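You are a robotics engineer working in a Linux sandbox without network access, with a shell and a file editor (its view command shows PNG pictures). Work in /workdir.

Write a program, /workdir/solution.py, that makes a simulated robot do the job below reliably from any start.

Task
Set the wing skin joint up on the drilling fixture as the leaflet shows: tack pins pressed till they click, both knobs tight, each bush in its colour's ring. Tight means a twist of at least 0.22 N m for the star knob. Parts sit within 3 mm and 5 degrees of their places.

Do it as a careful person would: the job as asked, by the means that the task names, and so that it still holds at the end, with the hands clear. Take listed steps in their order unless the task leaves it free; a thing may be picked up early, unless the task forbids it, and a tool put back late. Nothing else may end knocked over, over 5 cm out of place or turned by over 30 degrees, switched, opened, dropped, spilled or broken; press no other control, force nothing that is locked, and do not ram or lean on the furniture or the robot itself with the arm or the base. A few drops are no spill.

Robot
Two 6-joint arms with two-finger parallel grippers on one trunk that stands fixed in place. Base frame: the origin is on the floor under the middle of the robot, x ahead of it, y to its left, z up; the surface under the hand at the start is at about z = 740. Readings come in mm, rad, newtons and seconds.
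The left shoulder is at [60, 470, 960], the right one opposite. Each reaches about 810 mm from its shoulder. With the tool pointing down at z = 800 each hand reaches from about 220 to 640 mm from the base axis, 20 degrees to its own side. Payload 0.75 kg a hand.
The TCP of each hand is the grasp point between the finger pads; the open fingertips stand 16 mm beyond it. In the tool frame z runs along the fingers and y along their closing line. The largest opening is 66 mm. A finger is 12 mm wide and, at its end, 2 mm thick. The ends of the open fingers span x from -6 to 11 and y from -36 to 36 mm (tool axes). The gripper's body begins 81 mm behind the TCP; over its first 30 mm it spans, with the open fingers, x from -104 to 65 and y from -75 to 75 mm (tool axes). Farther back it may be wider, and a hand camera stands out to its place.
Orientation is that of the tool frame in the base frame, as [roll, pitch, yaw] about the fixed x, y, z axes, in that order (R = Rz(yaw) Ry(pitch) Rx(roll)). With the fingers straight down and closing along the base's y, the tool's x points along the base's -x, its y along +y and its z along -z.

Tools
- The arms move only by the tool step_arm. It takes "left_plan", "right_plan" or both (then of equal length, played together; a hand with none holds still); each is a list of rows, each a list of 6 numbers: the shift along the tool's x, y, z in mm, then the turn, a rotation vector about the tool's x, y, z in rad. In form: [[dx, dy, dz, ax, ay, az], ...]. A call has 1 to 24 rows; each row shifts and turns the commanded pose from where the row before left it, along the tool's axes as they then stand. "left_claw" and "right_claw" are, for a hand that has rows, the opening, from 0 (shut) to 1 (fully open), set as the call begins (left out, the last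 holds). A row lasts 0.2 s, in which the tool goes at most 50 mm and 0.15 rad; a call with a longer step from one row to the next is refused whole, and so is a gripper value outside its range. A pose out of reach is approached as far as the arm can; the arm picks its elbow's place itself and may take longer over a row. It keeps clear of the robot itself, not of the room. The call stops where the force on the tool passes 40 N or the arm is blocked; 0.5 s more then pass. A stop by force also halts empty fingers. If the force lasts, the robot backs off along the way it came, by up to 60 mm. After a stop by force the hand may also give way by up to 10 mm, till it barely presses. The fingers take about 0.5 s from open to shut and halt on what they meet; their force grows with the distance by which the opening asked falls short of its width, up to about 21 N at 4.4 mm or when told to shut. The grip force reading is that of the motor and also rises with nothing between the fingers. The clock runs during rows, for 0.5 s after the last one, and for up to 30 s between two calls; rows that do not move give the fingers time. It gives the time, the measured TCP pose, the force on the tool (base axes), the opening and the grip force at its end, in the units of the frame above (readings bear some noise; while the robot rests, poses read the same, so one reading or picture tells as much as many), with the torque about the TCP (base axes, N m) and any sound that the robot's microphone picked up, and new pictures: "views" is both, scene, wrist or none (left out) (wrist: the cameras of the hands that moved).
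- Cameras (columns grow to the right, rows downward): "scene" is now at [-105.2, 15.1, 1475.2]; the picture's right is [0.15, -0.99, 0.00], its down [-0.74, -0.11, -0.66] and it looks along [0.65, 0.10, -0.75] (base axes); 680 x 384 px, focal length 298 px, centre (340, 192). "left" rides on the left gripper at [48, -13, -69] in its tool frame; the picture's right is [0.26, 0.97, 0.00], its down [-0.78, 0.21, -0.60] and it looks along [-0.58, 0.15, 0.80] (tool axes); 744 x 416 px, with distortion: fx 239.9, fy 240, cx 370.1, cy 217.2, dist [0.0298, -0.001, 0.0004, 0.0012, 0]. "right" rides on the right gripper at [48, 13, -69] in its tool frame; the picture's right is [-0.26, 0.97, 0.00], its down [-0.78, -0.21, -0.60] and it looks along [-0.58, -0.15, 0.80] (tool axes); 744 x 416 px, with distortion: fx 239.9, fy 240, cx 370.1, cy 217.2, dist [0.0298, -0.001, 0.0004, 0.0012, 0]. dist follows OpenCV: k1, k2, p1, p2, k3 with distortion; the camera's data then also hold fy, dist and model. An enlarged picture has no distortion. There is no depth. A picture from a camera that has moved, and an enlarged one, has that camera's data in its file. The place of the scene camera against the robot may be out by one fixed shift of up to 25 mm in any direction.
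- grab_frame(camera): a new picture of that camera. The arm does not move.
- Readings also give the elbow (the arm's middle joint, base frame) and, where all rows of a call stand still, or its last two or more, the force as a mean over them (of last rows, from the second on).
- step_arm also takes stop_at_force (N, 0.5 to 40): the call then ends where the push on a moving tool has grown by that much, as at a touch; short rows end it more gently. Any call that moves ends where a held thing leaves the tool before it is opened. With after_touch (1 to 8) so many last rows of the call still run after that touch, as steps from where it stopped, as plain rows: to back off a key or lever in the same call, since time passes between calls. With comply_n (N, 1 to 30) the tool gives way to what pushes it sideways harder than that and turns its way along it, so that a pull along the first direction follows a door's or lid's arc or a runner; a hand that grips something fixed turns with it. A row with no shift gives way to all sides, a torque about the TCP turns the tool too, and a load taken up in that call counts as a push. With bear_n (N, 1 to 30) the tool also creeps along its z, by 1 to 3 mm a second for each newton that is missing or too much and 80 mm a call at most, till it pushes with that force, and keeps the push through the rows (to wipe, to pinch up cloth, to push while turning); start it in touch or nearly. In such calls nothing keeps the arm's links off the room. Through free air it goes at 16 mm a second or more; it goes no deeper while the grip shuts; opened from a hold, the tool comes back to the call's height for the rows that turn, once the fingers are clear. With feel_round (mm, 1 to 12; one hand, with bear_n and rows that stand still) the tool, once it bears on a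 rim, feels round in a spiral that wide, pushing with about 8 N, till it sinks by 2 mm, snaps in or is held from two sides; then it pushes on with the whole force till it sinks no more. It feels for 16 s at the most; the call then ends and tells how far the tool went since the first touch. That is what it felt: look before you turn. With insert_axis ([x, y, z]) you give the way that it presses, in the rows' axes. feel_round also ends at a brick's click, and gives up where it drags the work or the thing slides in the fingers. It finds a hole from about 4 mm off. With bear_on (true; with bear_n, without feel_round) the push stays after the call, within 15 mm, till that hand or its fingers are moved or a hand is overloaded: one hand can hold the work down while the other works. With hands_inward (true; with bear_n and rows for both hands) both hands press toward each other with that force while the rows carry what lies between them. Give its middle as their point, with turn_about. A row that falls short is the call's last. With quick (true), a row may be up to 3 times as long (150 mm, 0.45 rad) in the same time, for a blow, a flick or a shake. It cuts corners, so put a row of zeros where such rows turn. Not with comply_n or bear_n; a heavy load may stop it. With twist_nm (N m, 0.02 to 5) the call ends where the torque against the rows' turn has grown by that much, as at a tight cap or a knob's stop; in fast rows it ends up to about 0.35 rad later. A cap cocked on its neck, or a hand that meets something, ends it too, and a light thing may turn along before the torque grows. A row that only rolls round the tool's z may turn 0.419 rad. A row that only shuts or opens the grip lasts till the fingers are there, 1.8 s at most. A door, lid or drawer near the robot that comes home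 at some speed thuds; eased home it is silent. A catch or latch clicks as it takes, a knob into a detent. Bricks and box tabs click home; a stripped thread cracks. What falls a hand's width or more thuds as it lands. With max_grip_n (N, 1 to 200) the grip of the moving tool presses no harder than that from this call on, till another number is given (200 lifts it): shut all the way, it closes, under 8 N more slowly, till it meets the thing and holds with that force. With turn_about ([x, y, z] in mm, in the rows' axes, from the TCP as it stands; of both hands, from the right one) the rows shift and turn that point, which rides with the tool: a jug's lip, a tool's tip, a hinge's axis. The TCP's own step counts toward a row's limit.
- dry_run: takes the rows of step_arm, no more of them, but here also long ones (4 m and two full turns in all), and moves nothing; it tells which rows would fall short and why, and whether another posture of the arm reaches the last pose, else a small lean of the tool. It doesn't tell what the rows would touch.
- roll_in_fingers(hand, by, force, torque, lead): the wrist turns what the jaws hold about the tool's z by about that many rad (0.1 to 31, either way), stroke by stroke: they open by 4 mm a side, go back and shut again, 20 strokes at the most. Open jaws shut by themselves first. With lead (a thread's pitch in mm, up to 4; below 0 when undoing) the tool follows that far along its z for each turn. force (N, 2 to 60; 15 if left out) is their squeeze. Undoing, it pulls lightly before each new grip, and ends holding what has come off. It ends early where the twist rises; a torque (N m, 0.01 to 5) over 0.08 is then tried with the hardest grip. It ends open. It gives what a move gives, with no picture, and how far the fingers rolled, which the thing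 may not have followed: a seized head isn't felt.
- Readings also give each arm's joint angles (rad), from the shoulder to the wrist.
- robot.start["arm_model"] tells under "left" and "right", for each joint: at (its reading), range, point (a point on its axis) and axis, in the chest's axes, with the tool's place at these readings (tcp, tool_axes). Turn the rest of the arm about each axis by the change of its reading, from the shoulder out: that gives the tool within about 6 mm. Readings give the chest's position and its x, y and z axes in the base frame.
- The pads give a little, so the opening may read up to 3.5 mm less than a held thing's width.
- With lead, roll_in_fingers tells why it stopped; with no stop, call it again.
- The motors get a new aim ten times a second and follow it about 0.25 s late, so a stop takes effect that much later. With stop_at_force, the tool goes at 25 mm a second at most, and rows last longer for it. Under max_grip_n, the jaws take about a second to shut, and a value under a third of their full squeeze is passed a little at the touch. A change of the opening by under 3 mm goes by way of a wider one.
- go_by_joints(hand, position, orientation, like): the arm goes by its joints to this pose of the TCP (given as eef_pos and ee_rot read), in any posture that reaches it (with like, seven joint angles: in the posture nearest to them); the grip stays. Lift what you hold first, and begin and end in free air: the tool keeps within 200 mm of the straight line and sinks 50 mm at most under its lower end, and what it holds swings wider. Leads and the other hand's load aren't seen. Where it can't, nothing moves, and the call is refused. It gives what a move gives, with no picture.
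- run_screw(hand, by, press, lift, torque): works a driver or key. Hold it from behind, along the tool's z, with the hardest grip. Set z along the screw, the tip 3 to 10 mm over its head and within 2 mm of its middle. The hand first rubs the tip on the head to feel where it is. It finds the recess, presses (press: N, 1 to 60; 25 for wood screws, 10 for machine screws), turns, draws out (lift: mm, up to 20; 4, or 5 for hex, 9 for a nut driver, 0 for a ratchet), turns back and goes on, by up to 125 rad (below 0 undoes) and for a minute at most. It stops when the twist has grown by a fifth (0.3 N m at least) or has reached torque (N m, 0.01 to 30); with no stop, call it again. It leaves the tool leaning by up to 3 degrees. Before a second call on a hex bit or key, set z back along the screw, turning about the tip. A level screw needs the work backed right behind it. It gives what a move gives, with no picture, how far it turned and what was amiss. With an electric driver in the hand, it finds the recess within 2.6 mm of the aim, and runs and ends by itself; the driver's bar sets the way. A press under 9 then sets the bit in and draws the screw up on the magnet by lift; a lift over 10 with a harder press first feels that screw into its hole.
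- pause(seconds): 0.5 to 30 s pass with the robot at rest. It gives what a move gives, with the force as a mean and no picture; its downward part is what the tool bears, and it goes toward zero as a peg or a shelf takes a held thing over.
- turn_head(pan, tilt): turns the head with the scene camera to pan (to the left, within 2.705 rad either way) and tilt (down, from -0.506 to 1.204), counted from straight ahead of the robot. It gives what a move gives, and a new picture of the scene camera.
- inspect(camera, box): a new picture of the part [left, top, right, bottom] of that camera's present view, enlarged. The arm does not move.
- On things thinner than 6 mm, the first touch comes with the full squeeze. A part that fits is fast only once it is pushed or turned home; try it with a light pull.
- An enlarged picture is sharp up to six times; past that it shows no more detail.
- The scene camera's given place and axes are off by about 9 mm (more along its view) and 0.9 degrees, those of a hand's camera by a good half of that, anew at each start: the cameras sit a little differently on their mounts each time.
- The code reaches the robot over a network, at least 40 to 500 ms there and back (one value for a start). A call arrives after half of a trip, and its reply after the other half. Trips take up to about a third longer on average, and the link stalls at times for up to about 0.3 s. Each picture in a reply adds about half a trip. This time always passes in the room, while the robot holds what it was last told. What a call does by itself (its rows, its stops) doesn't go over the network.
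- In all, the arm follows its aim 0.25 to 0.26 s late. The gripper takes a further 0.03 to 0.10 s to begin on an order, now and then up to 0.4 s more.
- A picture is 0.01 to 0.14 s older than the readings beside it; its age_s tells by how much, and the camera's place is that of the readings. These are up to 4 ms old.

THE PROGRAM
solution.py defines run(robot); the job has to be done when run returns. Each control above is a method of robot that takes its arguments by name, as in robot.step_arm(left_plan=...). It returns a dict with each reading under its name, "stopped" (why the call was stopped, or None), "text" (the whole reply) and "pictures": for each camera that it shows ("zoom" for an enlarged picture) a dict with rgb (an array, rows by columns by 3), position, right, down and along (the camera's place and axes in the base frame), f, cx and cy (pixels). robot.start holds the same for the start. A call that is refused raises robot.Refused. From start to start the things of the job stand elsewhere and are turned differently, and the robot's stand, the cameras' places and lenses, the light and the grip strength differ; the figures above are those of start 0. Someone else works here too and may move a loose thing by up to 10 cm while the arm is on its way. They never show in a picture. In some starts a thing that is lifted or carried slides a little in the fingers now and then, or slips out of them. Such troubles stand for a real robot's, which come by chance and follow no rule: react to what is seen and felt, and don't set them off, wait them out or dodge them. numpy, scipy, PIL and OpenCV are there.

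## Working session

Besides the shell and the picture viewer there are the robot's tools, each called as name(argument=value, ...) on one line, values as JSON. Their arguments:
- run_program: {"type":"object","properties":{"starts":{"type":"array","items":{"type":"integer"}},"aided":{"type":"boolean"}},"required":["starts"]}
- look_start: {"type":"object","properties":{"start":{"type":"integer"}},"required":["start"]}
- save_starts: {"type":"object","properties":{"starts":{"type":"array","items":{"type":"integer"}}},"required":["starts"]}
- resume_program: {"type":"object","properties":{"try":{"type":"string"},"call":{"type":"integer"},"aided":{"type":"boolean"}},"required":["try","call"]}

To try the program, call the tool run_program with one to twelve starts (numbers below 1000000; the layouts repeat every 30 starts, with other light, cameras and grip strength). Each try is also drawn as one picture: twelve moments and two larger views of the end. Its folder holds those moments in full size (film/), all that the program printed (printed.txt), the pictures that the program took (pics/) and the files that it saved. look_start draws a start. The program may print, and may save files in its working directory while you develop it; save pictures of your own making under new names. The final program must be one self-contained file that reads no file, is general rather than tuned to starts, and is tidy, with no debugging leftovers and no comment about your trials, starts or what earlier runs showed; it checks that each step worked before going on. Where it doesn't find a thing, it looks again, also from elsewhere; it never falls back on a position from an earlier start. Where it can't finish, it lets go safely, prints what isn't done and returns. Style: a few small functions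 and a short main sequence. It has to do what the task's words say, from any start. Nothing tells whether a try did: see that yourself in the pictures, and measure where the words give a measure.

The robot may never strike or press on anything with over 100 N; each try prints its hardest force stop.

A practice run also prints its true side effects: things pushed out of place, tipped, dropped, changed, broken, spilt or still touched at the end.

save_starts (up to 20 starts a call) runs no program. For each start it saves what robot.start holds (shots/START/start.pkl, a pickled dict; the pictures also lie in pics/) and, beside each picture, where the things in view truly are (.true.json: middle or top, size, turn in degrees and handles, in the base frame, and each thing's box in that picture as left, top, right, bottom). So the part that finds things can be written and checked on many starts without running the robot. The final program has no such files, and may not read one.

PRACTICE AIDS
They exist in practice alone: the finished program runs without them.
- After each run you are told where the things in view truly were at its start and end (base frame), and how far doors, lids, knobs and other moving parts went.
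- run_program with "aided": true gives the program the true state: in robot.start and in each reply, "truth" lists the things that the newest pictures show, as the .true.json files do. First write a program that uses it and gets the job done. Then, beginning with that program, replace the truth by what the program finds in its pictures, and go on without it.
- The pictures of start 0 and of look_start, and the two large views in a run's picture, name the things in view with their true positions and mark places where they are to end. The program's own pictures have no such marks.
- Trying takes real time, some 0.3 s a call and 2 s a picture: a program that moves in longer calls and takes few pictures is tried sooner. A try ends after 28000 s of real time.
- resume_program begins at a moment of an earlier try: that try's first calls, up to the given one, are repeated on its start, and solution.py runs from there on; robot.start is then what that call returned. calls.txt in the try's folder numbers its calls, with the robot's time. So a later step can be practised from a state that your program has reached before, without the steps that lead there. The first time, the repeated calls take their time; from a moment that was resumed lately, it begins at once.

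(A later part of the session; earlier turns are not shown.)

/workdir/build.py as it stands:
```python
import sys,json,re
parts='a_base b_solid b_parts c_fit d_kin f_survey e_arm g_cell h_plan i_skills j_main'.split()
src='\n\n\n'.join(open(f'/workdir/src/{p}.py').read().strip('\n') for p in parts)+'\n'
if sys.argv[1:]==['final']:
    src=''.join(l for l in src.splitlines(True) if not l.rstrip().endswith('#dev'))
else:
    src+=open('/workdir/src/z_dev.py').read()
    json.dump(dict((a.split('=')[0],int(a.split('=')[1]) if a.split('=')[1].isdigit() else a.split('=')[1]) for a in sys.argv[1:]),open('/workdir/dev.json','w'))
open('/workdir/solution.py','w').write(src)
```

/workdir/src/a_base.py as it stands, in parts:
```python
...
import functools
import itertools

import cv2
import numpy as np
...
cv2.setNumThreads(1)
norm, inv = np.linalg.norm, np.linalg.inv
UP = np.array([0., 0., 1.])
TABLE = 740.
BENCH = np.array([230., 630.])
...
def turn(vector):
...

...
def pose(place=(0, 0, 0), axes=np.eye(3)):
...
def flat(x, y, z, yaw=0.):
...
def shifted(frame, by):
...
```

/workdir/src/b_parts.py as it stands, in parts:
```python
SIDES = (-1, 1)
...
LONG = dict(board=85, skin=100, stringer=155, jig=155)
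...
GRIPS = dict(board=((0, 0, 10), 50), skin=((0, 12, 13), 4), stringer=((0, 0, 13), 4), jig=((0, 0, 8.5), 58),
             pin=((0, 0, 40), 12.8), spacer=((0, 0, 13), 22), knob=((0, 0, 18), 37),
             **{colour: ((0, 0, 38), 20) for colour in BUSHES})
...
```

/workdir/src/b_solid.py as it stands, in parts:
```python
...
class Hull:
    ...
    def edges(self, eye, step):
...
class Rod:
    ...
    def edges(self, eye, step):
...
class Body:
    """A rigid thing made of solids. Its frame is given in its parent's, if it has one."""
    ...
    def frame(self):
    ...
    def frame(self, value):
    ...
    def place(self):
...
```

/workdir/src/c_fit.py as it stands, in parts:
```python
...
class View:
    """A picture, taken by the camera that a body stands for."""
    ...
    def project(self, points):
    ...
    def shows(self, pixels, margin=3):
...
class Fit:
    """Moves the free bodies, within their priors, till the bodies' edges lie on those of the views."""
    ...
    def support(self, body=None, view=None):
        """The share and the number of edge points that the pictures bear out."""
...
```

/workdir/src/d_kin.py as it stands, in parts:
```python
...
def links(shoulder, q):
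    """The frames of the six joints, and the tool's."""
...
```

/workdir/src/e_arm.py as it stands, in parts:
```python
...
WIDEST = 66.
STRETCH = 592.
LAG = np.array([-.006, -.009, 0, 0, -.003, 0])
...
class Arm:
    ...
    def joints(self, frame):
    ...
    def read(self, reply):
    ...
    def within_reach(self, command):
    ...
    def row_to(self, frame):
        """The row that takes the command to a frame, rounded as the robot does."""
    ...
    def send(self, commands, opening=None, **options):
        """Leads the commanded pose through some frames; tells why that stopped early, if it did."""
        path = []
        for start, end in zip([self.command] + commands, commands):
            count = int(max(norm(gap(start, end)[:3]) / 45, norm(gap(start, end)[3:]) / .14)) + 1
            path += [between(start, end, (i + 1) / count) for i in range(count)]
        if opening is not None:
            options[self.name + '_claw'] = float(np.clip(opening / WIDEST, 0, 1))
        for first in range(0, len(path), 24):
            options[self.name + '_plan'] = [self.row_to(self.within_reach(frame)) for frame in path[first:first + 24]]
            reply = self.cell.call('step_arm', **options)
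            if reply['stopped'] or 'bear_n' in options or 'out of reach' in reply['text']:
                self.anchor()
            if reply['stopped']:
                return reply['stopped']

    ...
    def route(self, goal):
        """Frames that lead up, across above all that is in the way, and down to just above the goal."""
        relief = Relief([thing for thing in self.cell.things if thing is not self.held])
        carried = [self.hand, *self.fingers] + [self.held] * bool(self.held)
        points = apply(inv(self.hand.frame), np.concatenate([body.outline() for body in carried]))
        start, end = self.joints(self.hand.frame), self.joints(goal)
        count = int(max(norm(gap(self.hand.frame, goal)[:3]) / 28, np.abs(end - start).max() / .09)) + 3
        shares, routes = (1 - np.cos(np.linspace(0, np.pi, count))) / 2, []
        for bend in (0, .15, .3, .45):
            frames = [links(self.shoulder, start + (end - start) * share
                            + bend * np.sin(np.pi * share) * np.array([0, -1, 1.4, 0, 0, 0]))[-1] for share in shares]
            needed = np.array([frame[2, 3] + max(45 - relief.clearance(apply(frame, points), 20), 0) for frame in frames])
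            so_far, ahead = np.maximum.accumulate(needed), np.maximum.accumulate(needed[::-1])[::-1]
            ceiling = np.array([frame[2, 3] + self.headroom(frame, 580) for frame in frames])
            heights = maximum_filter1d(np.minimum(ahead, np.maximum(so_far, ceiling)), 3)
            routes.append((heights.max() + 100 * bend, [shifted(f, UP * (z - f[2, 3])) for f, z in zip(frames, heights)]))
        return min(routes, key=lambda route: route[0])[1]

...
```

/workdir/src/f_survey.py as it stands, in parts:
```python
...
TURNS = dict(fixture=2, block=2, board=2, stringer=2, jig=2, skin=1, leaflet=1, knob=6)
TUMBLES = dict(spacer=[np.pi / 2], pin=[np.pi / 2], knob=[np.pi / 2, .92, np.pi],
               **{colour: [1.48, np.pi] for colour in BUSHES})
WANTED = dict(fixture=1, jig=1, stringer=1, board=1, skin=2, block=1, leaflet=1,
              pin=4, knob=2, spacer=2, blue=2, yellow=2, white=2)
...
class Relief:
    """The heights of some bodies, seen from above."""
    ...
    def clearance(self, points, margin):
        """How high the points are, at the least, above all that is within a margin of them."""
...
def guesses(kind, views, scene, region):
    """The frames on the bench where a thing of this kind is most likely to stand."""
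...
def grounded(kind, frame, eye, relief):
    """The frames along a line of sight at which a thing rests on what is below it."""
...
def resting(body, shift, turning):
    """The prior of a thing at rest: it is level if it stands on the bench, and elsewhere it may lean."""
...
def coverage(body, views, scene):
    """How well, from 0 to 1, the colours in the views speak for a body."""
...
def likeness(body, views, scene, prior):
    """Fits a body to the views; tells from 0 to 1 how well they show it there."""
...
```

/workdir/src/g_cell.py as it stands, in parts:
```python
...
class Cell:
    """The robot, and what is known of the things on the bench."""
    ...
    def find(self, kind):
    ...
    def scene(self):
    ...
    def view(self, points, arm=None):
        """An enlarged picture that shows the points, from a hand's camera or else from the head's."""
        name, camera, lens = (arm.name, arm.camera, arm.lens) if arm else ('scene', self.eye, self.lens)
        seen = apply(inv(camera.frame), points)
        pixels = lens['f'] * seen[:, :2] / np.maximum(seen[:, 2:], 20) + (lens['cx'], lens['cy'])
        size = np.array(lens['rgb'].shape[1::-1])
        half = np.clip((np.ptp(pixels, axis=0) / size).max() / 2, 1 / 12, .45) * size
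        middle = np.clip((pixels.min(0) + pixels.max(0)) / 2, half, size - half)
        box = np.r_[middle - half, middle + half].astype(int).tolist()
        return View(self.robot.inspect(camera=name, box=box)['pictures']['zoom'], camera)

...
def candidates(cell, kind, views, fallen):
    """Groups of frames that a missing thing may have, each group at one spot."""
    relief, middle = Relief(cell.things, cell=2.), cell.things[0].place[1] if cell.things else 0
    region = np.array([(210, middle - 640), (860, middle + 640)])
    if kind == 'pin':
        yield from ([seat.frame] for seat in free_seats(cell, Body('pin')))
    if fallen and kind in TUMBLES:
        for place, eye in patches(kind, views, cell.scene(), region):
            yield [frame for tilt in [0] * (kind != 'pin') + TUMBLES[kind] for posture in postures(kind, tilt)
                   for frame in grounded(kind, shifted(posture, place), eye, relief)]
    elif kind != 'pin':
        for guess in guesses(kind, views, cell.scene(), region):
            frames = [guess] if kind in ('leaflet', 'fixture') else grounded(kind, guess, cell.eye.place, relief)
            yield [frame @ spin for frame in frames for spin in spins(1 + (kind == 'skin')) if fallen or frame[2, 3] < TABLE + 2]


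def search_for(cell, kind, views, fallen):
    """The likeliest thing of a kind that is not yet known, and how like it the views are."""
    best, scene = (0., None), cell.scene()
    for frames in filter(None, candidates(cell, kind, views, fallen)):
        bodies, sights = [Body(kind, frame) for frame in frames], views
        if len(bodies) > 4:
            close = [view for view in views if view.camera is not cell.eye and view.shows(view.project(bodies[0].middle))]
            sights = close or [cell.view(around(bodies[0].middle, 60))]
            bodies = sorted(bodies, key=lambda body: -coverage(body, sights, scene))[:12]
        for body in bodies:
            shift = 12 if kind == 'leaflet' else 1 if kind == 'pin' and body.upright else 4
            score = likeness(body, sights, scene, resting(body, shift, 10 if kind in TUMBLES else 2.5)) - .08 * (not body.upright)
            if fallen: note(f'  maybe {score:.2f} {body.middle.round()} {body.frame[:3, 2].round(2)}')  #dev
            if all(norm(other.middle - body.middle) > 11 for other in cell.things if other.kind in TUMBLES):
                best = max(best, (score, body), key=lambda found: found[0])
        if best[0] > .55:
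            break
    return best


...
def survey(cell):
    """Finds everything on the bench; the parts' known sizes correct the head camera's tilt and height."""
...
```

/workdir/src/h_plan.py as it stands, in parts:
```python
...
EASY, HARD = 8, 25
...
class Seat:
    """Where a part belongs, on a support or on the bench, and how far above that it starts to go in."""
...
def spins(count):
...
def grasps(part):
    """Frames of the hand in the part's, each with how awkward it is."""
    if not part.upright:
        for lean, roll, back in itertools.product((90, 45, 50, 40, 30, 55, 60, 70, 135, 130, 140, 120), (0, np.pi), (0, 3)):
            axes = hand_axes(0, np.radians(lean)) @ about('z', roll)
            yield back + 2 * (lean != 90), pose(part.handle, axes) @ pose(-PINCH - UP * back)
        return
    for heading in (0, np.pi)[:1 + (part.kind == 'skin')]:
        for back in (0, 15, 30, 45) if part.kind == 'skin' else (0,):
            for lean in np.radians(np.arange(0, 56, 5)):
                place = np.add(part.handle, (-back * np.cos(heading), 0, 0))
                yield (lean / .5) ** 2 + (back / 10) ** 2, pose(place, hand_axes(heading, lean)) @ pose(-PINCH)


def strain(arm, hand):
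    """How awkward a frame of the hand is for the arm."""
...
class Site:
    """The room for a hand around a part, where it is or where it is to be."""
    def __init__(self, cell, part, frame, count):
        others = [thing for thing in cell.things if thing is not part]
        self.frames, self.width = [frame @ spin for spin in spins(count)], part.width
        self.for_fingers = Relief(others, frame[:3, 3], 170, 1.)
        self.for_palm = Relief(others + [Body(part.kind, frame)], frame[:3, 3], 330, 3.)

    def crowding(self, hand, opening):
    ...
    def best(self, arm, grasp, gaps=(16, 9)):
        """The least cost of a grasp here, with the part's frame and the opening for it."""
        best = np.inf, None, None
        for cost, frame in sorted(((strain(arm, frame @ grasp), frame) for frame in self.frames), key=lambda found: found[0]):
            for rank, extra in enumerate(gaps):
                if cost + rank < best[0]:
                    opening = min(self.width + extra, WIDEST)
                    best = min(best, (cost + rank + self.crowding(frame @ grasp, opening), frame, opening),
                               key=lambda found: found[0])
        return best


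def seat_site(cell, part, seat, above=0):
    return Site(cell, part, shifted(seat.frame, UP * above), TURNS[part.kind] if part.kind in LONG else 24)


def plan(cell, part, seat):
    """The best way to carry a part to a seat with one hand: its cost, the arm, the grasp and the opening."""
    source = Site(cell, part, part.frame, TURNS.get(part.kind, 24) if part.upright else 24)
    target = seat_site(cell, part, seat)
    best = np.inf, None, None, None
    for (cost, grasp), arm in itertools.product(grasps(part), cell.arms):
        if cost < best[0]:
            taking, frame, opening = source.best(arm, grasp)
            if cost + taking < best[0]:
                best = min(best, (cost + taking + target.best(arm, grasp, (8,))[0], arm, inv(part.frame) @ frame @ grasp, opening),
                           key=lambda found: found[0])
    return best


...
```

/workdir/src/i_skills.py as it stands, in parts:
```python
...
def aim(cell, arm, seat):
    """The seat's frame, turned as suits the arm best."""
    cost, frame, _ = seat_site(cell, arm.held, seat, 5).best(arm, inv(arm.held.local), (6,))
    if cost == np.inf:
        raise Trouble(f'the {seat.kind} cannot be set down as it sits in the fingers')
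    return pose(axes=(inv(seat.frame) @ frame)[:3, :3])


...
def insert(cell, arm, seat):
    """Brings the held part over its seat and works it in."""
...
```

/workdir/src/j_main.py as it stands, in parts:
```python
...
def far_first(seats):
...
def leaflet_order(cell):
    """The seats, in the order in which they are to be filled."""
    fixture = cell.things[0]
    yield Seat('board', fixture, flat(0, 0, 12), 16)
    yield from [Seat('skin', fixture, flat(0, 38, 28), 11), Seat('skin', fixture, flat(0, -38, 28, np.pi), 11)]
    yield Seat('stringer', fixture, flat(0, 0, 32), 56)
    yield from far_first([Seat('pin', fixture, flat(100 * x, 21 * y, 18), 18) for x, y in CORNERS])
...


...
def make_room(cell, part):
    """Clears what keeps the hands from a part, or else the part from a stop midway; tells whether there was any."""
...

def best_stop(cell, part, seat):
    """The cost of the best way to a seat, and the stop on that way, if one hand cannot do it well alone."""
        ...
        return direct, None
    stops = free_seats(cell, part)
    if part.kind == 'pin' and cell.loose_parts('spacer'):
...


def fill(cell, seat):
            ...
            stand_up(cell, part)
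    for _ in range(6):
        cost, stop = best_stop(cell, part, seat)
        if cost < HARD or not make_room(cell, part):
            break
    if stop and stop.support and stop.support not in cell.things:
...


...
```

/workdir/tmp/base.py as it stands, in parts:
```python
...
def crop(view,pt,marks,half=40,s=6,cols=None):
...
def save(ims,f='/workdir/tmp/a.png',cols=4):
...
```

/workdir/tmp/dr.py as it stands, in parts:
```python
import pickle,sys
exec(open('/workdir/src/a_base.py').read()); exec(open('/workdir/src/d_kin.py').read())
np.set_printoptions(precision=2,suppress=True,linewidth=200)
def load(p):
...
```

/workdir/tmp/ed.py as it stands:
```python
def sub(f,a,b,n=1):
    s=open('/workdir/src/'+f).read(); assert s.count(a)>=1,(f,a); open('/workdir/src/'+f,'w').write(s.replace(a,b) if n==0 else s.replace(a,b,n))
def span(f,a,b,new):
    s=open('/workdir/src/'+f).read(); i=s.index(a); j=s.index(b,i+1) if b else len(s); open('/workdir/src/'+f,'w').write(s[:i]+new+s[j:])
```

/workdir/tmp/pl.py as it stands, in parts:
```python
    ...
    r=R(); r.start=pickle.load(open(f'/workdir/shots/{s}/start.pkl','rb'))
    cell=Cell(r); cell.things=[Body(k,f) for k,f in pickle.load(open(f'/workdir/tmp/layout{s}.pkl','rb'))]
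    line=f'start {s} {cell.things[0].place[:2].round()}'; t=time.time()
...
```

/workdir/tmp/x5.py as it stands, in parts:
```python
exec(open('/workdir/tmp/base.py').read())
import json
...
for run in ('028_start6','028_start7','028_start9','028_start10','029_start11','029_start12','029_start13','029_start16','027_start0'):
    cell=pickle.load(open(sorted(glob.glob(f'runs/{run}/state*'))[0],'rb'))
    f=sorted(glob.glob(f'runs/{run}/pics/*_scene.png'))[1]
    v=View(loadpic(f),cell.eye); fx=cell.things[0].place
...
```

View /workdir/tmp/a.png

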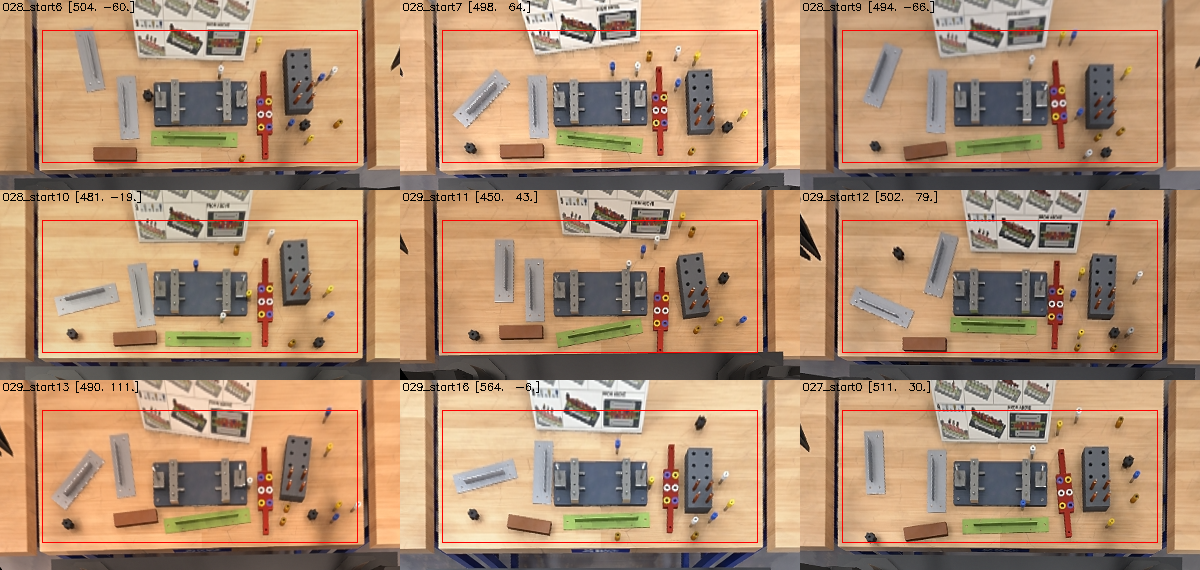

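```bash
cd /workdir && python - <<'E'
import sys; sys.path.insert(0,'tmp')
from ed import *
sub('g_cell.py',"""    relief, middle = Relief(cell.things, cell=2.), cell.things[0].place[1] if cell.things else 0
    region = np.array([(210, middle - 640), (860, middle + 640)])
""","""    relief = Relief(cell.things, cell=2.)
    region = (cell.things[0].place[:2] if cell.things else (500, 0)) + np.array([-BENCH - 10, BENCH + (150, 10)])
""")
E
python build.py; cat > tmp/sv3.py <<'E'
exec(open('/workdir/tmp/base.py').read())
import json
def loadpic(f):
    p=json.load(open(f[:-4]+'.json')); p['rgb']=cv2.imread(f)[...,::-1].copy(); return p
class R: pass
lines=[]
note=lambda t: lines.append(t)
for run in sys.argv[1:]:
    s=int(run.split('start')[1]); r=R(); r.start=pickle.load(open(f'/workdir/shots/{s%30}/start.pkl','rb'))
    cell=Cell(r); old=pickle.load(open(sorted(glob.glob(f'runs/{run}/state*'))[0],'rb'))
    for a,b in zip(cell.arms,old.arms):
        a.hand.frame=b.hand.frame
        for l,m in zip(a.links,b.links): l.frame=m.frame
    f=sorted(glob.glob(f'runs/{run}/pics/*_scene.png'))[1]; n=int(f.split('/')[-1][:3])
    cell.call=lambda *a,**k:{'pictures':{'scene':loadpic(f)}}
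    V=[]
    def bv():
        V[:]=[View(loadpic(f'runs/{run}/pics/{n+k:03d}_zoom.png'),cell.eye) for k in (1,2,3)]; return V
    cell.bench_views=bv
    cell.view=lambda pts,arm=None: min(V,key=lambda v:norm(v.project(pts.mean(0))-v.size/2))
    lines.clear(); t=time.time(); survey(cell)
    low=[l.replace('array','')[:60] for l in lines if l.startswith('find') and float(l.split()[2])<.5]
    print(run,round(time.time()-t),{k:WANTED[k]-len(cell.find(k)) for k in WANTED if WANTED[k]>len(cell.find(k))},low)
    pickle.dump([(t.kind,t.frame) for t in cell.things],open(f'tmp/layout{s}.pkl','wb')) if s>10 else 0
E
export OMP_NUM_THREADS=1; (python tmp/sv3.py 028_start6 028_start7 028_start9 028_start10 029_start11 029_start12 027_start4 > tmp/o1.txt 2>&1 &) ; python tmp/sv3.py 029_start13 029_start16 027_start0 027_start1 027_start3 026_start2 026_start5 > tmp/o2.txt 2>&1; sleep 20; cat tmp/o1.txt tmp/o2.txt
```

```text
028_start6 11 {} []
028_start7 10 {} []
028_start9 12 {} ['find pin 0.47 (([ 419.8, -426.6,  786.7]), ([-0.01,  0.  ,  ']
028_start10 12 {'yellow': 1} ['find yellow 0.10 (([ 458.6, -214.8,  770.7]), ([0., 0., 1.])']
029_start11 14 {} ['find fixture 0.46 (([431.2,  32.7, 761.4]), ([0., 0., 1.]))', 'find white 0.31 (([554.9, -68.3, 770.7]), ([0., 0., 1.]))']
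029_start12 15 {} []
027_start4 14 {'block': 1, 'pin': 4} ['find skin 0.32 (([ 580.6, -368.2,  745.1]), ([0., 0., 1.]))', 'find block 0.00 None', 'find block 0.00 None', 'find pin 0.00 None']
029_start13 15 {} ['find blue 0.46 (([ 741. , -380.7,  770.7]), ([0., 0., 1.]))']
029_start16 13 {} []
027_start0 14 {'block': 1, 'pin': 4} ['find skin 0.34 (([ 552. , -342.4,  745.1]), ([0., 0., 1.]))', 'find skin 0.49 (([500.5, 287.1, 745.1]), ([0., 0., 1.]))', 'find block 0.00 None', 'find block 0.00 None', 'find pin 0.00 None']
027_start1 14 {'block': 1, 'pin': 4} ['find skin 0.33 (([ 547. , -339.6,  745.1]), ([0., 0., 1.]))', 'find block 0.00 None', 'find block 0.00 None', 'find pin 0.00 None']
027_start3 13 {'block': 1, 'pin': 4} ['find skin 0.33 (([ 540. , -351.8,  745.1]), ([0., 0., 1.]))', 'find skin 0.30 (([488.4, 313.1, 745.1]), ([0., 0., 1.]))', 'find block 0.00 None', 'find block 0.00 None', 'find pin 0.00 None']
026_start2 17 {'skin': 2, 'blue': 1, 'white': 2} ['find skin 0.29 (([ 483.8, -399.1,  745.1]), ([0., 0., 1.]))', 'find skin 0.18 (([345.9, 369.1, 745.1]), ([0., 0., 1.]))', 'find knob 0.40 (([686. ,   8.9, 755.4]), ([0., 0., 1.]))', 'find blue 0.03 (([ 510.9, -207.7,  770.7]), ([0., 0., 1.]))', 'find yellow 0.38 (([ 598.6, -137.2,  770.7]), ([0., 0., 1.])', 'find white 0.15 (([322.3, 242.3, 770.7]), ([0., 0., 1.]))']
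026_start5 14 {'block': 1, 'pin': 4} ['find skin 0.33 (([ 542.6, -350.7,  745.1]), ([0., 0., 1.]))', 'find skin 0.38 (([ 867.9, -251. ,  745.1]), ([0., 0., 1.]))', 'find block 0.00 None', 'find block 0.00 None', 'find pin 0.00 None', 'find white 0.33 (([ 846.7, -299. ,  770.7]), ([0., 0., 1.]))']
```

```bash
cd /workdir && grep -l "find fixture" runs/*/out.txt | tr '\n' ' '; ls runs/027_start0/pics | head -24 | tr '\n' ' '; grep -E "find " runs/027_start0/out.txt | head -12 | cut -c1-100
```

```text
runs/010_start1/out.txt runs/010_start2/out.txt runs/014_start2/out.txt runs/014_start3/out.txt runs/025_start1/out.txt runs/025_start3/out.txt runs/025_start4/out.txt runs/025_start5/out.txt runs/026_start2/out.txt runs/026_start3/out.txt runs/026_start4/out.txt runs/026_start5/out.txt runs/027_start0/out.txt runs/027_start1/out.txt runs/027_start3/out.txt runs/027_start4/out.txt runs/028_start10/out.txt runs/028_start6/out.txt runs/028_start7/out.txt runs/028_start9/out.txt runs/029_start11/out.txt runs/029_start12/out.txt runs/029_start13/out.txt runs/029_start16/out.txt 000_left.json 000_left.png 000_right.json 000_right.png 000_scene.json 000_scene.png 006_zoom.json 006_zoom.png 009_zoom.json 009_zoom.png 015_zoom.json 015_zoom.png 017_zoom.json 017_zoom.png 018_scene.json 018_scene.png 019_zoom.json 019_zoom.png 020_zoom.json 020_zoom.png 021_zoom.json 021_zoom.png 025_zoom.json 025_zoom.png   18     26    25 find fixture 0.61 [496.4  24.4 740. ]
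  18     26    26 find jig 0.85 [ 474.5 -225.3  740. ]
  18     26    27 find stringer 0.96 [350.8   9.8 740. ]
  18     26    28 find board 0.97 [322.8 324.2 740. ]
  18     26    30 find skin 0.96 [527.4 283.9 740. ]
  18     26    33 find skin 0.93 [602.3 531.2 740. ]
  18     26    34 find block 0.88 [ 521.1 -341.9  740. ]
  18     26    35 find leaflet 0.73 [684.6  51.1 740. ]
  18     26    36 find pin 0.61 [ 426.3 -319.4  754. ]
  18     26    38 find pin 0.61 [ 472.4 -318.3  754. ]
  18     26    40 find pin 0.60 [ 427.8 -369.5  754. ]
  18     26    42 find pin 0.54 [ 474.  -368.5  754. ]
```

```bash
cd /workdir && python - <<'E'
s=open('tmp/sv3.py').read()
s=s.replace("""        a.hand.frame=b.hand.frame
        for l,m in zip(a.links,b.links): l.frame=m.frame
""","""        a.hand.frame=a.home; fr=links(a.shoulder,a.joints(a.home)); a.links[0].frame,a.links[1].frame=fr[1],fr[3]
""")
open('tmp/sv3.py','w').write(s)
E
export OMP_NUM_THREADS=1; (python tmp/sv3.py 027_start4 025_start1 025_start3 027_start0 > tmp/o1.txt 2>&1 &) ; python tmp/sv3.py 027_start1 027_start3 026_start2 026_start5 > tmp/o2.txt 2>&1; sleep 8; cat tmp/o1.txt tmp/o2.txt; python tmp/m.py tmp/a.png 2 384 runs/028_start10/pics/02[0-2]_zoom.png runs/029_start11/pics/02[0-1]_zoom.png; ls runs/028_start10/pics | head -24 | tail -12 | tr '\n' ' '
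```

```text
027_start4 13 {} ['find fixture 0.47 (([488.3,  24.8, 761.4]), ([0., 0., 1.]))']
025_start1 14 {} ['find fixture 0.46 (([476.4,  42.3, 761.4]), ([0., 0., 1.]))']
025_start3 13 {} ['find pin 0.46 (([ 461.4, -368.7,  786.7]), ([ 0., -0.,  1.])']
027_start0 14 {} []
027_start1 14 {} ['find fixture 0.45 (([476.1,  42.2, 761.4]), ([0., 0., 1.]))']
027_start3 14 {} ['find pin 0.49 (([ 461.5, -368.5,  786.7]), ([-0., -0.,  1.])']
026_start2 13 {} ['find yellow 0.38 (([ 597.6, -136.6,  770.7]), ([0., 0., 1.])', 'find white 0.48 (([ 625.1, -462.7,  770.7]), ([0., 0., 1.]))']
026_start5 14 {} []
017_zoom.json 017_zoom.png 018_scene.json 018_scene.png 019_zoom.json 019_zoom.png 020_zoom.json 020_zoom.png 021_zoom.json 021_zoom.png 025_zoom.json 025_zoom.png 
```

View /workdir/tmp/a.png

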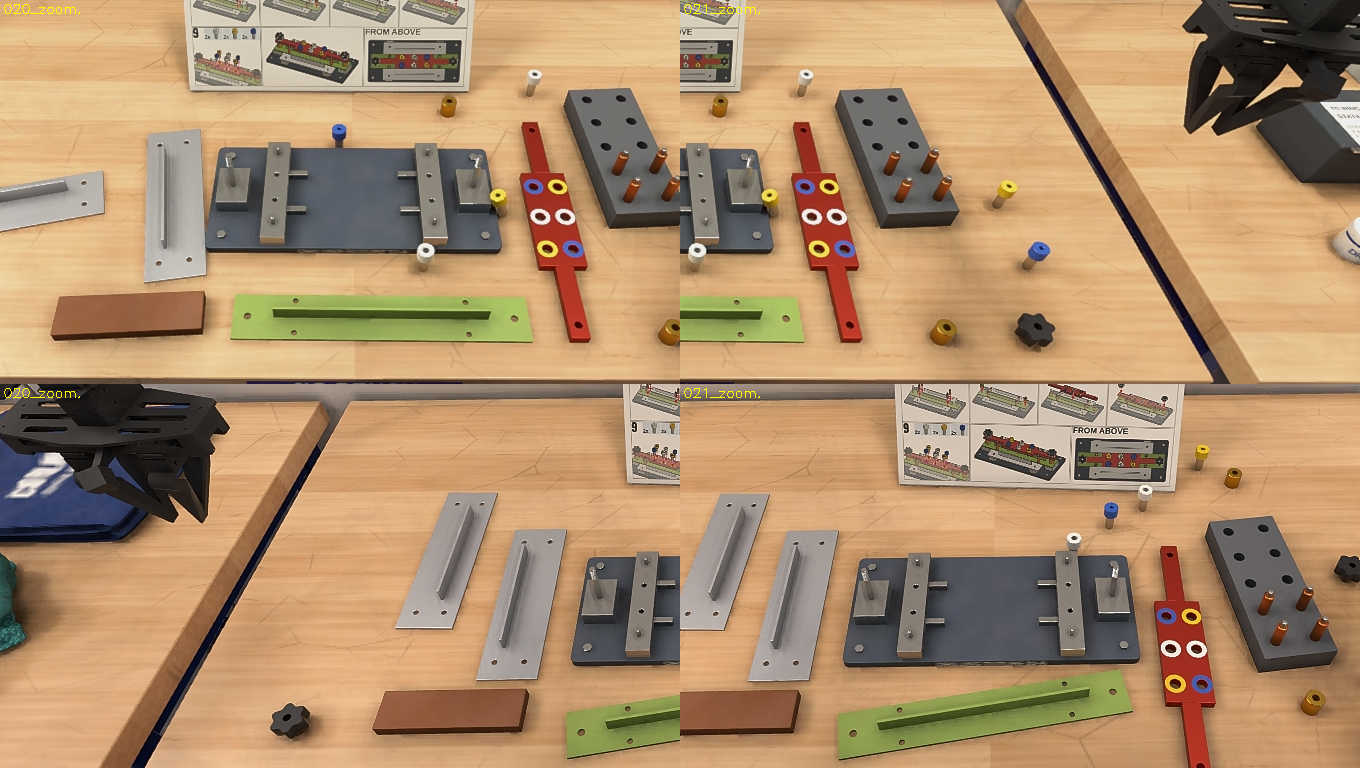

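```bash
cd /workdir && cat > tmp/x6.py <<'E'
import sys; sys.argv=['',sys.argv[1]]
exec(open('/workdir/tmp/sv3.py').read())
kind='yellow'
region=cell.things[0].place[:2]+np.array([-BENCH-10,BENCH+(150,10)])
relief=Relief(cell.things,cell=2.)
print(cell.things[0].place, cell.eye.place)
ims=[]
for g in guesses(kind,V,cell.scene(),region)[:4]:
    fr=grounded(kind,g,cell.eye.place,relief); print(g[:3,3],[f[:3,3].round(1) for f in fr])
    for f in [g]+fr:
        b=Body(kind,f); 
        for sd in (4,):
            vs=[v for v in V if v.shows(v.project(b.place),-60)]
            fit=Fit(vs,[b],cell.scene()+[b],{b:resting(b,sd,10)}); print('   ',b.place.round(1),fit.support(),coverage(b,vs,cell.scene()))
            ims.append(crop(vs[0],b.middle,fit.edges[0].points,25,6))
save(ims[:8])
E
OMP_NUM_THREADS=1 python tmp/x6.py 028_start10
```

```text
028_start10 11 {'yellow': 1} ['find yellow 0.10 (([ 458.6, -214.8,  770.7]), ([0., 0., 1.])']
[481.075 -19.265 740.   ] [-106.4      0.2   1472.601]
[ 456. -202.  740.] [array([ 446.4, -198.5,  752. ])]
    [ 457.6 -202.3  740. ] (np.float64(0.8833333333333333), 53) 0.6911157024793388
    [ 447.4 -200.7  752. ] (np.float64(0.9375), 60) 0.6825795644891123
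[ 458. -216.  740.] [array([ 458., -216.,  740.])]
    [ 458.6 -214.8  740. ] (np.float64(0.24285714285714285), 17) 0.42232142857142857
    [ 458.6 -214.8  740. ] (np.float64(0.24285714285714285), 17) 0.42232142857142857
[ 470. -204.  740.] [array([ 460.1, -200.5,  752. ])]
    [ 470.6 -204.2  740. ] (np.float64(0.4166666666666667), 25) 0.31771894093686354
    [ 460.5 -198.1  752. ] (np.float64(0.5882352941176471), 40) 0.279317697228145
```

View /workdir/tmp/a.png

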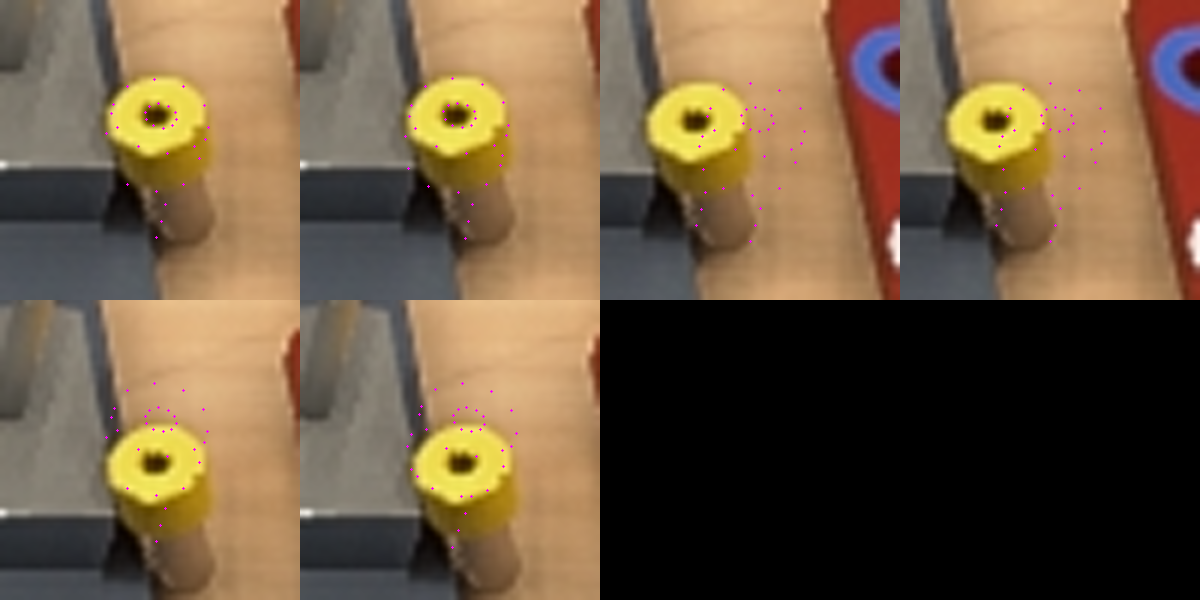

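```bash
cd /workdir && python - <<'E'
import sys; sys.path.insert(0,'tmp')
from ed import *
sub('g_cell.py',"""            frames = [guess] if kind in ('leaflet', 'fixture') else grounded(kind, guess, cell.eye.place, relief)
            yield [frame @ spin for frame in frames for spin in spins(1 + (kind == 'skin')) if fallen or frame[2, 3] < TABLE + 2]
""","""            raised = grounded(kind, guess, cell.eye.place, relief) if fallen and kind in GRIPS else []
            frames = [guess] * int(relief.clearance(guess[None, :3, 3], 0) > -1) + [f for f in raised if f[2, 3] > TABLE + 2]
            yield [frame @ spin for frame in frames for spin in spins(1 + (kind == 'skin'))]
""")
sub('g_cell.py',"""            score = likeness(body, sights, scene, resting(body, shift, 10 if kind in TUMBLES else 2.5)) - .08 * (not body.upright)
""","""            unusual = not body.upright or kind != 'pin' and body.place[2] > TABLE + 2
            score = likeness(body, sights, scene, resting(body, shift, 10 if kind in TUMBLES else 2.5)) - .08 * unusual
""")
E
python build.py; export OMP_NUM_THREADS=1; (python tmp/sv3.py 028_start6 028_start7 028_start9 028_start10 029_start11 029_start12 027_start4 > tmp/o1.txt 2>&1 &) ; python tmp/sv3.py 029_start13 029_start16 027_start0 027_start1 027_start3 026_start2 026_start5 > tmp/o2.txt 2>&1; sleep 5; cat tmp/o1.txt tmp/o2.txt; python tmp/x1.py
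```

```text
028_start6 12 {} []
028_start7 17 {} []
028_start9 17 {} ['find pin 0.47 (([ 419.8, -426.6,  786.7]), ([-0.01,  0.  ,  ']
028_start10 18 {'yellow': 1} ['find yellow 0.10 (([ 458.6, -214.8,  770.7]), ([0., 0., 1.])']
029_start11 17 {} ['find fixture 0.46 (([431.2,  32.7, 761.4]), ([0., 0., 1.]))']
029_start12 19 {} []
027_start4 19 {} ['find fixture 0.47 (([488.3,  24.8, 761.4]), ([0., 0., 1.]))']
029_start13 15 {} ['find blue 0.46 (([ 741. , -380.7,  770.7]), ([0., 0., 1.]))']
029_start16 19 {} []
027_start0 17 {} []
027_start1 19 {} ['find fixture 0.45 (([476.1,  42.2, 761.4]), ([0., 0., 1.]))']
027_start3 17 {} ['find pin 0.49 (([ 461.5, -368.5,  786.7]), ([-0., -0.,  1.])']
026_start2 16 {} ['find yellow 0.38 (([ 597.6, -136.6,  770.7]), ([0., 0., 1.])', 'find white 0.48 (([ 625.1, -462.7,  770.7]), ([0., 0., 1.]))']
026_start5 19 {} []
board [564.  -6.] [[(601, 40, (1.9), 1), (610, 35, (1.5), 0)], [(594, 40, (1.9), 1), (602, 35, (1.5), 0)]]
skin [526.  -6.] [[(520, 50, (23.3), 5), (526, 45, (22.7), 1)], [(515, 50, (23.3), 5), (520, 45, (22.7), 1)]]
skin [602.  -6.] [[(607, 50, (23.3), 5), (612, 45, (22.7), 1)], [(603, 50, (23.3), 5), (608, 45, (22.7), 1)]]
stringer [564.  -6.] [[(602, 40, (1.9), 5), (611, 35, (1.5), 1)], [(595, 40, (1.9), 5), (604, 35, (1.5), 1)]]
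pin [584.  94.] [[(470, 55, (3.7), 9), (481, 50, (3.0), 8)], [(603, 50, (3.0), 13), (612, 50, (3.0), 7)]]
pin [542.  94.] [[(436, 55, (3.7), 0), (437, 55, (3.7), 0)], [(564, 55, (3.7), 1), (575, 50, (3.0), 1)]]
pin [ 585. -106.] [[(615, 50, (3.0), 13), (625, 50, (3.0), 7)], [(464, 55, (3.7), 13), (473, 55, (3.7), 3)]]
pin [ 543. -106.] [[(577, 55, (3.7), 1), (589, 50, (3.0), 1)], [(428, 55, (3.7), 0), (428, 55, (3.7), 0)]]
spacer [ 564. -161.] [[], [(413, 55, (3.7), 0), (420, 55, (3.7), 0)]]
spacer [563. 149.] [[(420, 55, (3.7), 0), (424, 55, (3.7), 0)], [(659, 40, (1.9), 3)]]
jig [564.  -6.] [[(604, 40, (1.9), 5), (614, 35, (1.5), 1)], [(597, 40, (1.9), 5), (607, 35, (1.5), 1)]]Traceback (most recent call last):
  File "/workdir/tmp/x1.py", line 6, in <module>
    p=cell.loose_parts(seat.kind)[0]; site=seat_site(cell,p,seat); res=[]
      ~~~~~~~~~~~~~~~~~~~~~~~~~~~^^^
IndexError: list index out of range
```

```bash
cd /workdir && python - <<'E'
import json,glob
for s in (10,11,13,16,0):
    th={}
    for f in glob.glob(f'/workdir/shots/{s}/pics/*.true.json'):
        for t in json.load(open(f))['things']:
            if 'bush' in t['name']: th[(t['name'][:4],tuple(t.get('centre',[0])),tuple(t['foot_top_z']))]=1
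    print(s,sorted(th))
E
grep -E "====|find yell" runs/028_start10/out.txt | cut -c1-120 | tail -30; grep -n "yellow" runs/028_start10/printed.txt | head
```

```text
10 [('blue', (398.0, -505.0, 761.0), (740.0, 782.0)), ('blue', (592.0, 8.0, 761.0), (740.0, 782.0)), ('whit', (393.0, -95.0, 761.0), (740.0, 782.0)), ('whit', (707.0, -279.0, 761.0), (740.0, 782.0)), ('yell', (478.0, -199.0, 761.0), (737.0, 785.0)), ('yell', (494.0, -501.0, 761.0), (740.0, 782.0))]
11 [('blue', (326.0, -506.0, 761.0), (740.0, 782.0)), ('blue', (598.0, -127.0, 761.0), (740.0, 782.0)), ('whit', (541.0, -71.0, 761.0), (740.0, 782.0)), ('whit', (633.0, -180.0, 761.0), (740.0, 782.0)), ('yell', (326.0, -417.0, 761.0), (740.0, 782.0)), ('yell', (720.0, -278.0, 761.0), (740.0, 782.0))]
13 [('blue', (340.0, -428.0, 761.0), (740.0, 782.0)), ('blue', (740.0, -407.0, 761.0), (740.0, 782.0)), ('whit', (383.0, -510.0, 761.0), (740.0, 782.0)), ('whit', (482.0, -103.0, 761.0), (740.0, 782.0)), ('yell', (387.0, -439.0, 761.0), (740.0, 782.0)), ('yell', (605.0, -408.0, 761.0), (740.0, 782.0))]
16 [('blue', (401.0, -443.0, 761.0), (740.0, 782.0)), ('blue', (677.0, -76.0, 761.0), (740.0, 782.0)), ('whit', (384.0, -369.0, 761.0), (740.0, 782.0)), ('whit', (554.0, -485.0, 761.0), (740.0, 782.0)), ('yell', (449.0, -506.0, 761.0), (740.0, 782.0)), ('yell', (537.0, -204.0, 761.0), (740.0, 782.0))]
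0 [('blue', (403.0, -48.0, 761.0), (740.0, 782.0)), ('blue', (518.0, -480.0, 761.0), (740.0, 782.0)), ('whit', (608.0, -83.0, 761.0), (740.0, 782.0)), ('whit', (752.0, -257.0, 761.0), (740.0, 782.0)), ('yell', (336.0, -385.0, 761.0), (740.0, 782.0)), ('yell', (703.0, -184.0, 761.0), (740.0, 782.0))]
  18     27    43 find yellow 0.57 (array([ 475. , -510.2,  770.7]), array([0., 0., 1.]))
  18     27    44 find yellow 0.10 (array([ 458.6, -214.8,  770.7]), array([0., 0., 1.]))
  48    137   124 ==== blue [573.  -1. 740.] -> [391. 281. 740.] cost 7.1 ('left', np.float64(45.0), 36)
  71    197   168 ==== board [304. 239. 740.] -> [481. -19. 752.] cost 7.1 ('left', np.float64(35.0), 66)
  95    247   209 ==== skin [463. 433. 740.] -> [443. -19. 768.] cost 2.9 ('left', np.float64(25.0), 20)
 121    309   275 ==== skin [480. 216. 740.] -> [519. -19. 768.] cost 20.3 ('left', np.float64(45.0), 20)
 147    387   333 ==== stringer [305. -50. 740.] -> [481. -19. 772.] cost 4.2 ('right', np.float64(30.0), 20)
 187    478   422 ==== spacer [ 283. -379.  740.] -> [316.  11. 740.] cost 0.8 ('right', np.float64(5.0), 38)
 209    532   471 ==== pin [ 510. -416.  754.] -> [316.  11. 746.] cost 0.3 ('right', np.float64(5.0), 28.8)
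 234    586   519 ==== pin [316.  11. 746.] -> [502.  81. 758.] cost 0.6 ('left', np.float64(15.0), 28.8)
 266    680   612 ==== pin [ 506. -365.  753.] -> [460.  81. 758.] cost 5.7 ('right', np.float64(40.0), 28.8)
 297    755   682 ==== pin [ 460. -368.  753.] -> [ 502. -119.  758.] cost 0.7 ('right', np.float64(15.0), 28.8)
 325    813   734 ==== pin [ 463. -418.  754.] -> [ 460. -119.  758.] cost 0.2 ('right', np.float64(5.0), 28.8)
 352    862   779 ==== spacer [316.  11. 740.] -> [ 481. -174.  776.] cost 0.2 ('right', np.float64(5.0), 38)
 382    922   830 ==== spacer [ 649. -161.  740.] -> [316.  11. 740.] cost 5.2 ('right', np.float64(40.0), 38)
 403    970   867 ==== spacer [316.  11. 740.] -> [481. 136. 776.] cost 0.1 ('left', np.float64(1.0), 38)
 432   1039   926 ==== jig [ 447. -275.  740.] -> [481. -19. 800.] cost 5.3 ('right', np.float64(30.0), 66.0)
 472   1140  1034 ==== knob [ 283. -480.  740.] -> [ 481. -174.  819.] cost 0.5 ('right', np.float64(1.0), 53)
 494   1190  1076 ==== tighten lean 0.0
 648   1619  1443 find yellow 0.43 (array([ 447.5, -199.1,  782. ]), array([-0.02,  0.03,  1.  ]))
 648   1619  1443 ==== tighten lean 0.0
 772   1925  1691 ==== tighten lean 0.0
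 886   2196  1909 ==== tighten lean 0.0
1013   2499  2122 ==== tighten lean 0.0
1134   2787  2329 ==== tighten lean 0.0
1:Not done: knob, knob, yellow, yellow, blue, blue, white, white (the knob does not get tight).
```

```bash
cd /workdir && python - <<'E'
import json,glob
for s in range(20):
    th={}
    for f in glob.glob(f'/workdir/shots/{s}/pics/*.true.json'):
        for t in json.load(open(f))['things']:
            if t.get('tilt') or t['foot_top_z'][0] not in (740,754): th[(t['name'],tuple(t.get('centre',[0])),tuple(t['foot_top_z']),t.get('tilt'),t['yaw'])]=1
    if th: print(s,sorted(th))
E
```

```text
10 [('yellow slip bush', (478.0, -199.0, 761.0), (737.0, 785.0), 20, -11.0)]
```

```bash
cd /workdir && python - <<'E'
import glob,collections,numpy as np
d=collections.defaultdict(list)
for f in glob.glob('runs/02[5-9]_*/out.txt'):
    L=open(f).read().split('\n')
    for i,l in enumerate(L):
        if '====' in l and 'tighten' not in l:
            for m in L[i+1:i+6]:
                if ' look ' in m:
                    w=m.split(); 
                    if len(w)>5 and '/' in w[5]: d[w[4]].append(float(w[5].split('/')[0]))
                    break
for k,v in d.items(): print(k,len(v),np.sort(v)[:8],np.percentile(v,[25,50,75]))
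E
ls runs/028_start10 | tr '\n' ' '
```

```text
stringer 25 [0.11 0.69 0.7  0.71 0.72 0.76 0.77 0.79] [0.77 0.81 0.87]
spacer 75 [0.   0.   0.   0.1  0.11 0.13 0.2  0.36] [0.76 0.82 0.88]
jig 24 [0.08 0.93 0.94 0.94 0.94 0.95 0.96 0.96] [0.9575 0.97   0.98  ]
knob 23 [0.16 0.17 0.21 0.29 0.3  0.31 0.56 0.59] [0.435 0.62  0.7  ]
board 17 [0.98 0.98 0.98 0.99 0.99 1.   1.   1.  ] [0.99 1.   1.  ]
skin 29 [0.83 0.83 0.85 0.86 0.86 0.87 0.88 0.89] [0.89 0.92 0.98]
pin 54 [0.   0.61 0.68 0.7  0.79 0.79 0.79 0.79] [0.8425 0.89   0.92  ]
yellow 6 [0.43 0.73 0.8  0.85 0.87 0.94] [0.7475 0.825  0.865 ]
blue 5 [0.7  0.76 0.81 0.86 0.88] [0.76 0.81 0.86]
white 5 [0.62 0.66 0.72 0.73 0.95] [0.66 0.72 0.73]
calls.txt dbg film film.png log.pkl out.txt pics printed.txt solution.py state0048_0.pkl state0071_19.pkl state0095_18.pkl state0121_17.pkl state0147_16.pkl state0187_15.pkl state0266_14.pkl state0297_13.pkl state0325_12.pkl state0352_11.pkl state0382_10.pkl state0432_9.pkl state0472_8.pkl 
```

```bash
cd /workdir && mkdir -p old/v6 && cp src/*.py old/v6/ && python - <<'E'
import sys; sys.path.insert(0,'tmp')
from ed import *
sub('g_cell.py',"""            frames = [guess] * int(relief.clearance(guess[None, :3, 3], 0) > -1) + [f for f in raised if f[2, 3] > TABLE + 2]
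""","""            frames = [guess] + [frame for frame in raised if frame[2, 3] > TABLE + 2]
""")
sub('e_arm.py',"STRETCH = 592.","STRETCH = 597.")
sub('h_plan.py',"""        for back in (0, 15, 30, 45) if part.kind == 'skin' else (0,):
""","""        for back in (0, 15, 30, 45) if part.kind == 'skin' else (0, 15) if part.kind in LONG else (0,):
""")
sub('h_plan.py',"""        self.frames, self.width = [frame @ spin for spin in spins(count)], part.width
""","""        self.frames, self.width = [(0, frame @ spin) for spin in spins(count)], part.width
""")
sub('h_plan.py',"""        for cost, frame in sorted(((strain(arm, frame @ grasp), frame) for frame in self.frames), key=lambda found: found[0]):
""","""        for cost, frame in sorted(((cost + strain(arm, frame @ grasp), frame) for cost, frame in self.frames), key=first):
""")
sub('h_plan.py',"""                    best = min(best, (cost + rank + self.crowding(frame @ grasp, opening), frame, opening),
                               key=lambda found: found[0])
""","""                    best = min(best, (cost + rank + self.crowding(frame @ grasp, opening), frame, opening), key=first)
""")
span('h_plan.py',"def seat_site","def plan",'''def seat_site(cell, part, seat, above=0):
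    """The site of a seat. A skin that is too far for a level hand can go on near edge first."""
    site = Site(cell, part, shifted(seat.frame, UP * above), TURNS[part.kind] if part.kind in LONG else 24)
    if part.kind == 'skin' and seat.support:
        site.frames += [(HARD, site.frames[0][1] @ pose(UP * 2.6, turn((.07 * side, 0, 0)))) for side in SIDES]
    return site


def setting(cell, part, seat):
    """How awkward it is at the least to set a part into a seat."""
    site = seat_site(cell, part, seat)
    return min(cost + site.best(arm, grasp, (8,))[0] for cost, grasp in grasps(part) for arm in cell.arms)


''')
import re
for f in ('g_cell.py','h_plan.py','j_main.py'):
    s=open('src/'+f).read(); s=s.replace(",\n                           key=lambda found: found[0])",", key=first)").replace('key=lambda found: found[0]','key=first'); open('src/'+f,'w').write(s)
sub('a_base.py',"import itertools\n","import itertools\nimport operator\n")
sub('a_base.py',"norm, inv = np.linalg.norm, np.linalg.inv","norm, inv, first = np.linalg.norm, np.linalg.inv, operator.itemgetter(0)")
sub('e_arm.py',"key=lambda route: route[0]","key=first")
sub('e_arm.py',"""        for first in range(0, len(path), 24):
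            options[self.name + '_plan'] = [self.row_to(self.within_reach(frame)) for frame in path[first:first + 24]]""",
"""        for row in range(0, len(path), 24):
            options[self.name + '_plan'] = [self.row_to(self.within_reach(frame)) for frame in path[row:row + 24]]""")
sub('i_skills.py',"""    return pose(axes=(inv(seat.frame) @ frame)[:3, :3])""","""    return inv(seat.frame) @ shifted(frame, -UP * 5)""")
sub('j_main.py',"""    yield from [Seat('skin', fixture, flat(0, 38, 28), 11), Seat('skin', fixture, flat(0, -38, 28, np.pi), 11)]
""","""    yield from far_first([Seat('skin', fixture, flat(0, 38, 28), 11), Seat('skin', fixture, flat(0, -38, 28, np.pi), 11)])
""")
span('j_main.py',"def best_stop","    stops = free_seats",'''def best_stop(cell, part, seat, least):
    """The cost of the best way to a seat, and the stop on that way, if one hand cannot do it well alone."""
    direct = plan(cell, part, seat)[0]
    if direct <= least + EASY:
        return direct, None
''')
sub('j_main.py',"""    for _ in range(6):
        cost, stop = best_stop(cell, part, seat)
        if cost < HARD or not make_room(cell, part):
""","""    least = setting(cell, part, seat)
    for _ in range(6):
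        cost, stop = best_stop(cell, part, seat, least)
        if cost < least + HARD or not make_room(cell, part):
""")
E
grep -n "first" src/[a-j]_*.py | grep -v "key=first\|far_first\|fit.first\|self.first" | cut -c1-150; grep -n "\.frames" src/[a-j]_*.py | cut -c1-120
```

```text
src/a_base.py:18:norm, inv, first = np.linalg.norm, np.linalg.inv, operator.itemgetter(0)
src/c_fit.py:60:    """Depth, expected colour and body index of what each ray meets first."""
src/c_fit.py:71:                first = far < depth[near]
src/c_fit.py:72:                shade = .6 + .4 * (normal[first] @ frame[2, :3])
src/c_fit.py:73:                near = near[first]
src/c_fit.py:74:                depth[near], owner[near] = far[first], index
src/f_survey.py:81:    """A filter that answers to the colour of the shape's first solid, with none of it around."""
src/h_plan.py:80:    """The site of a seat. A skin that is too far for a level hand can go on near edge first."""
src/h_plan.py:123:    """Clear places on the bench for a part, the nearest to midway first."""
src/i_skills.py:283:    first, place = arm.joints(arm.reading)[5], arm.hand.place
src/i_skills.py:286:    turned = (arm.joints(arm.reading)[5] - first + 1) % (2 * np.pi) - 1
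src/h_plan.py:58:        self.frames, self.width = [(0, frame @ spin) for spin in spins(count)], part.width
src/h_plan.py:71:        for cost, frame in sorted(((cost + strain(arm, frame @ grasp), frame) for cost, frame in self.f
src/h_plan.py:83:        site.frames += [(HARD, site.frames[0][1] @ pose(UP * 2.6, turn((.07 * side, 0, 0)))) for side i
```

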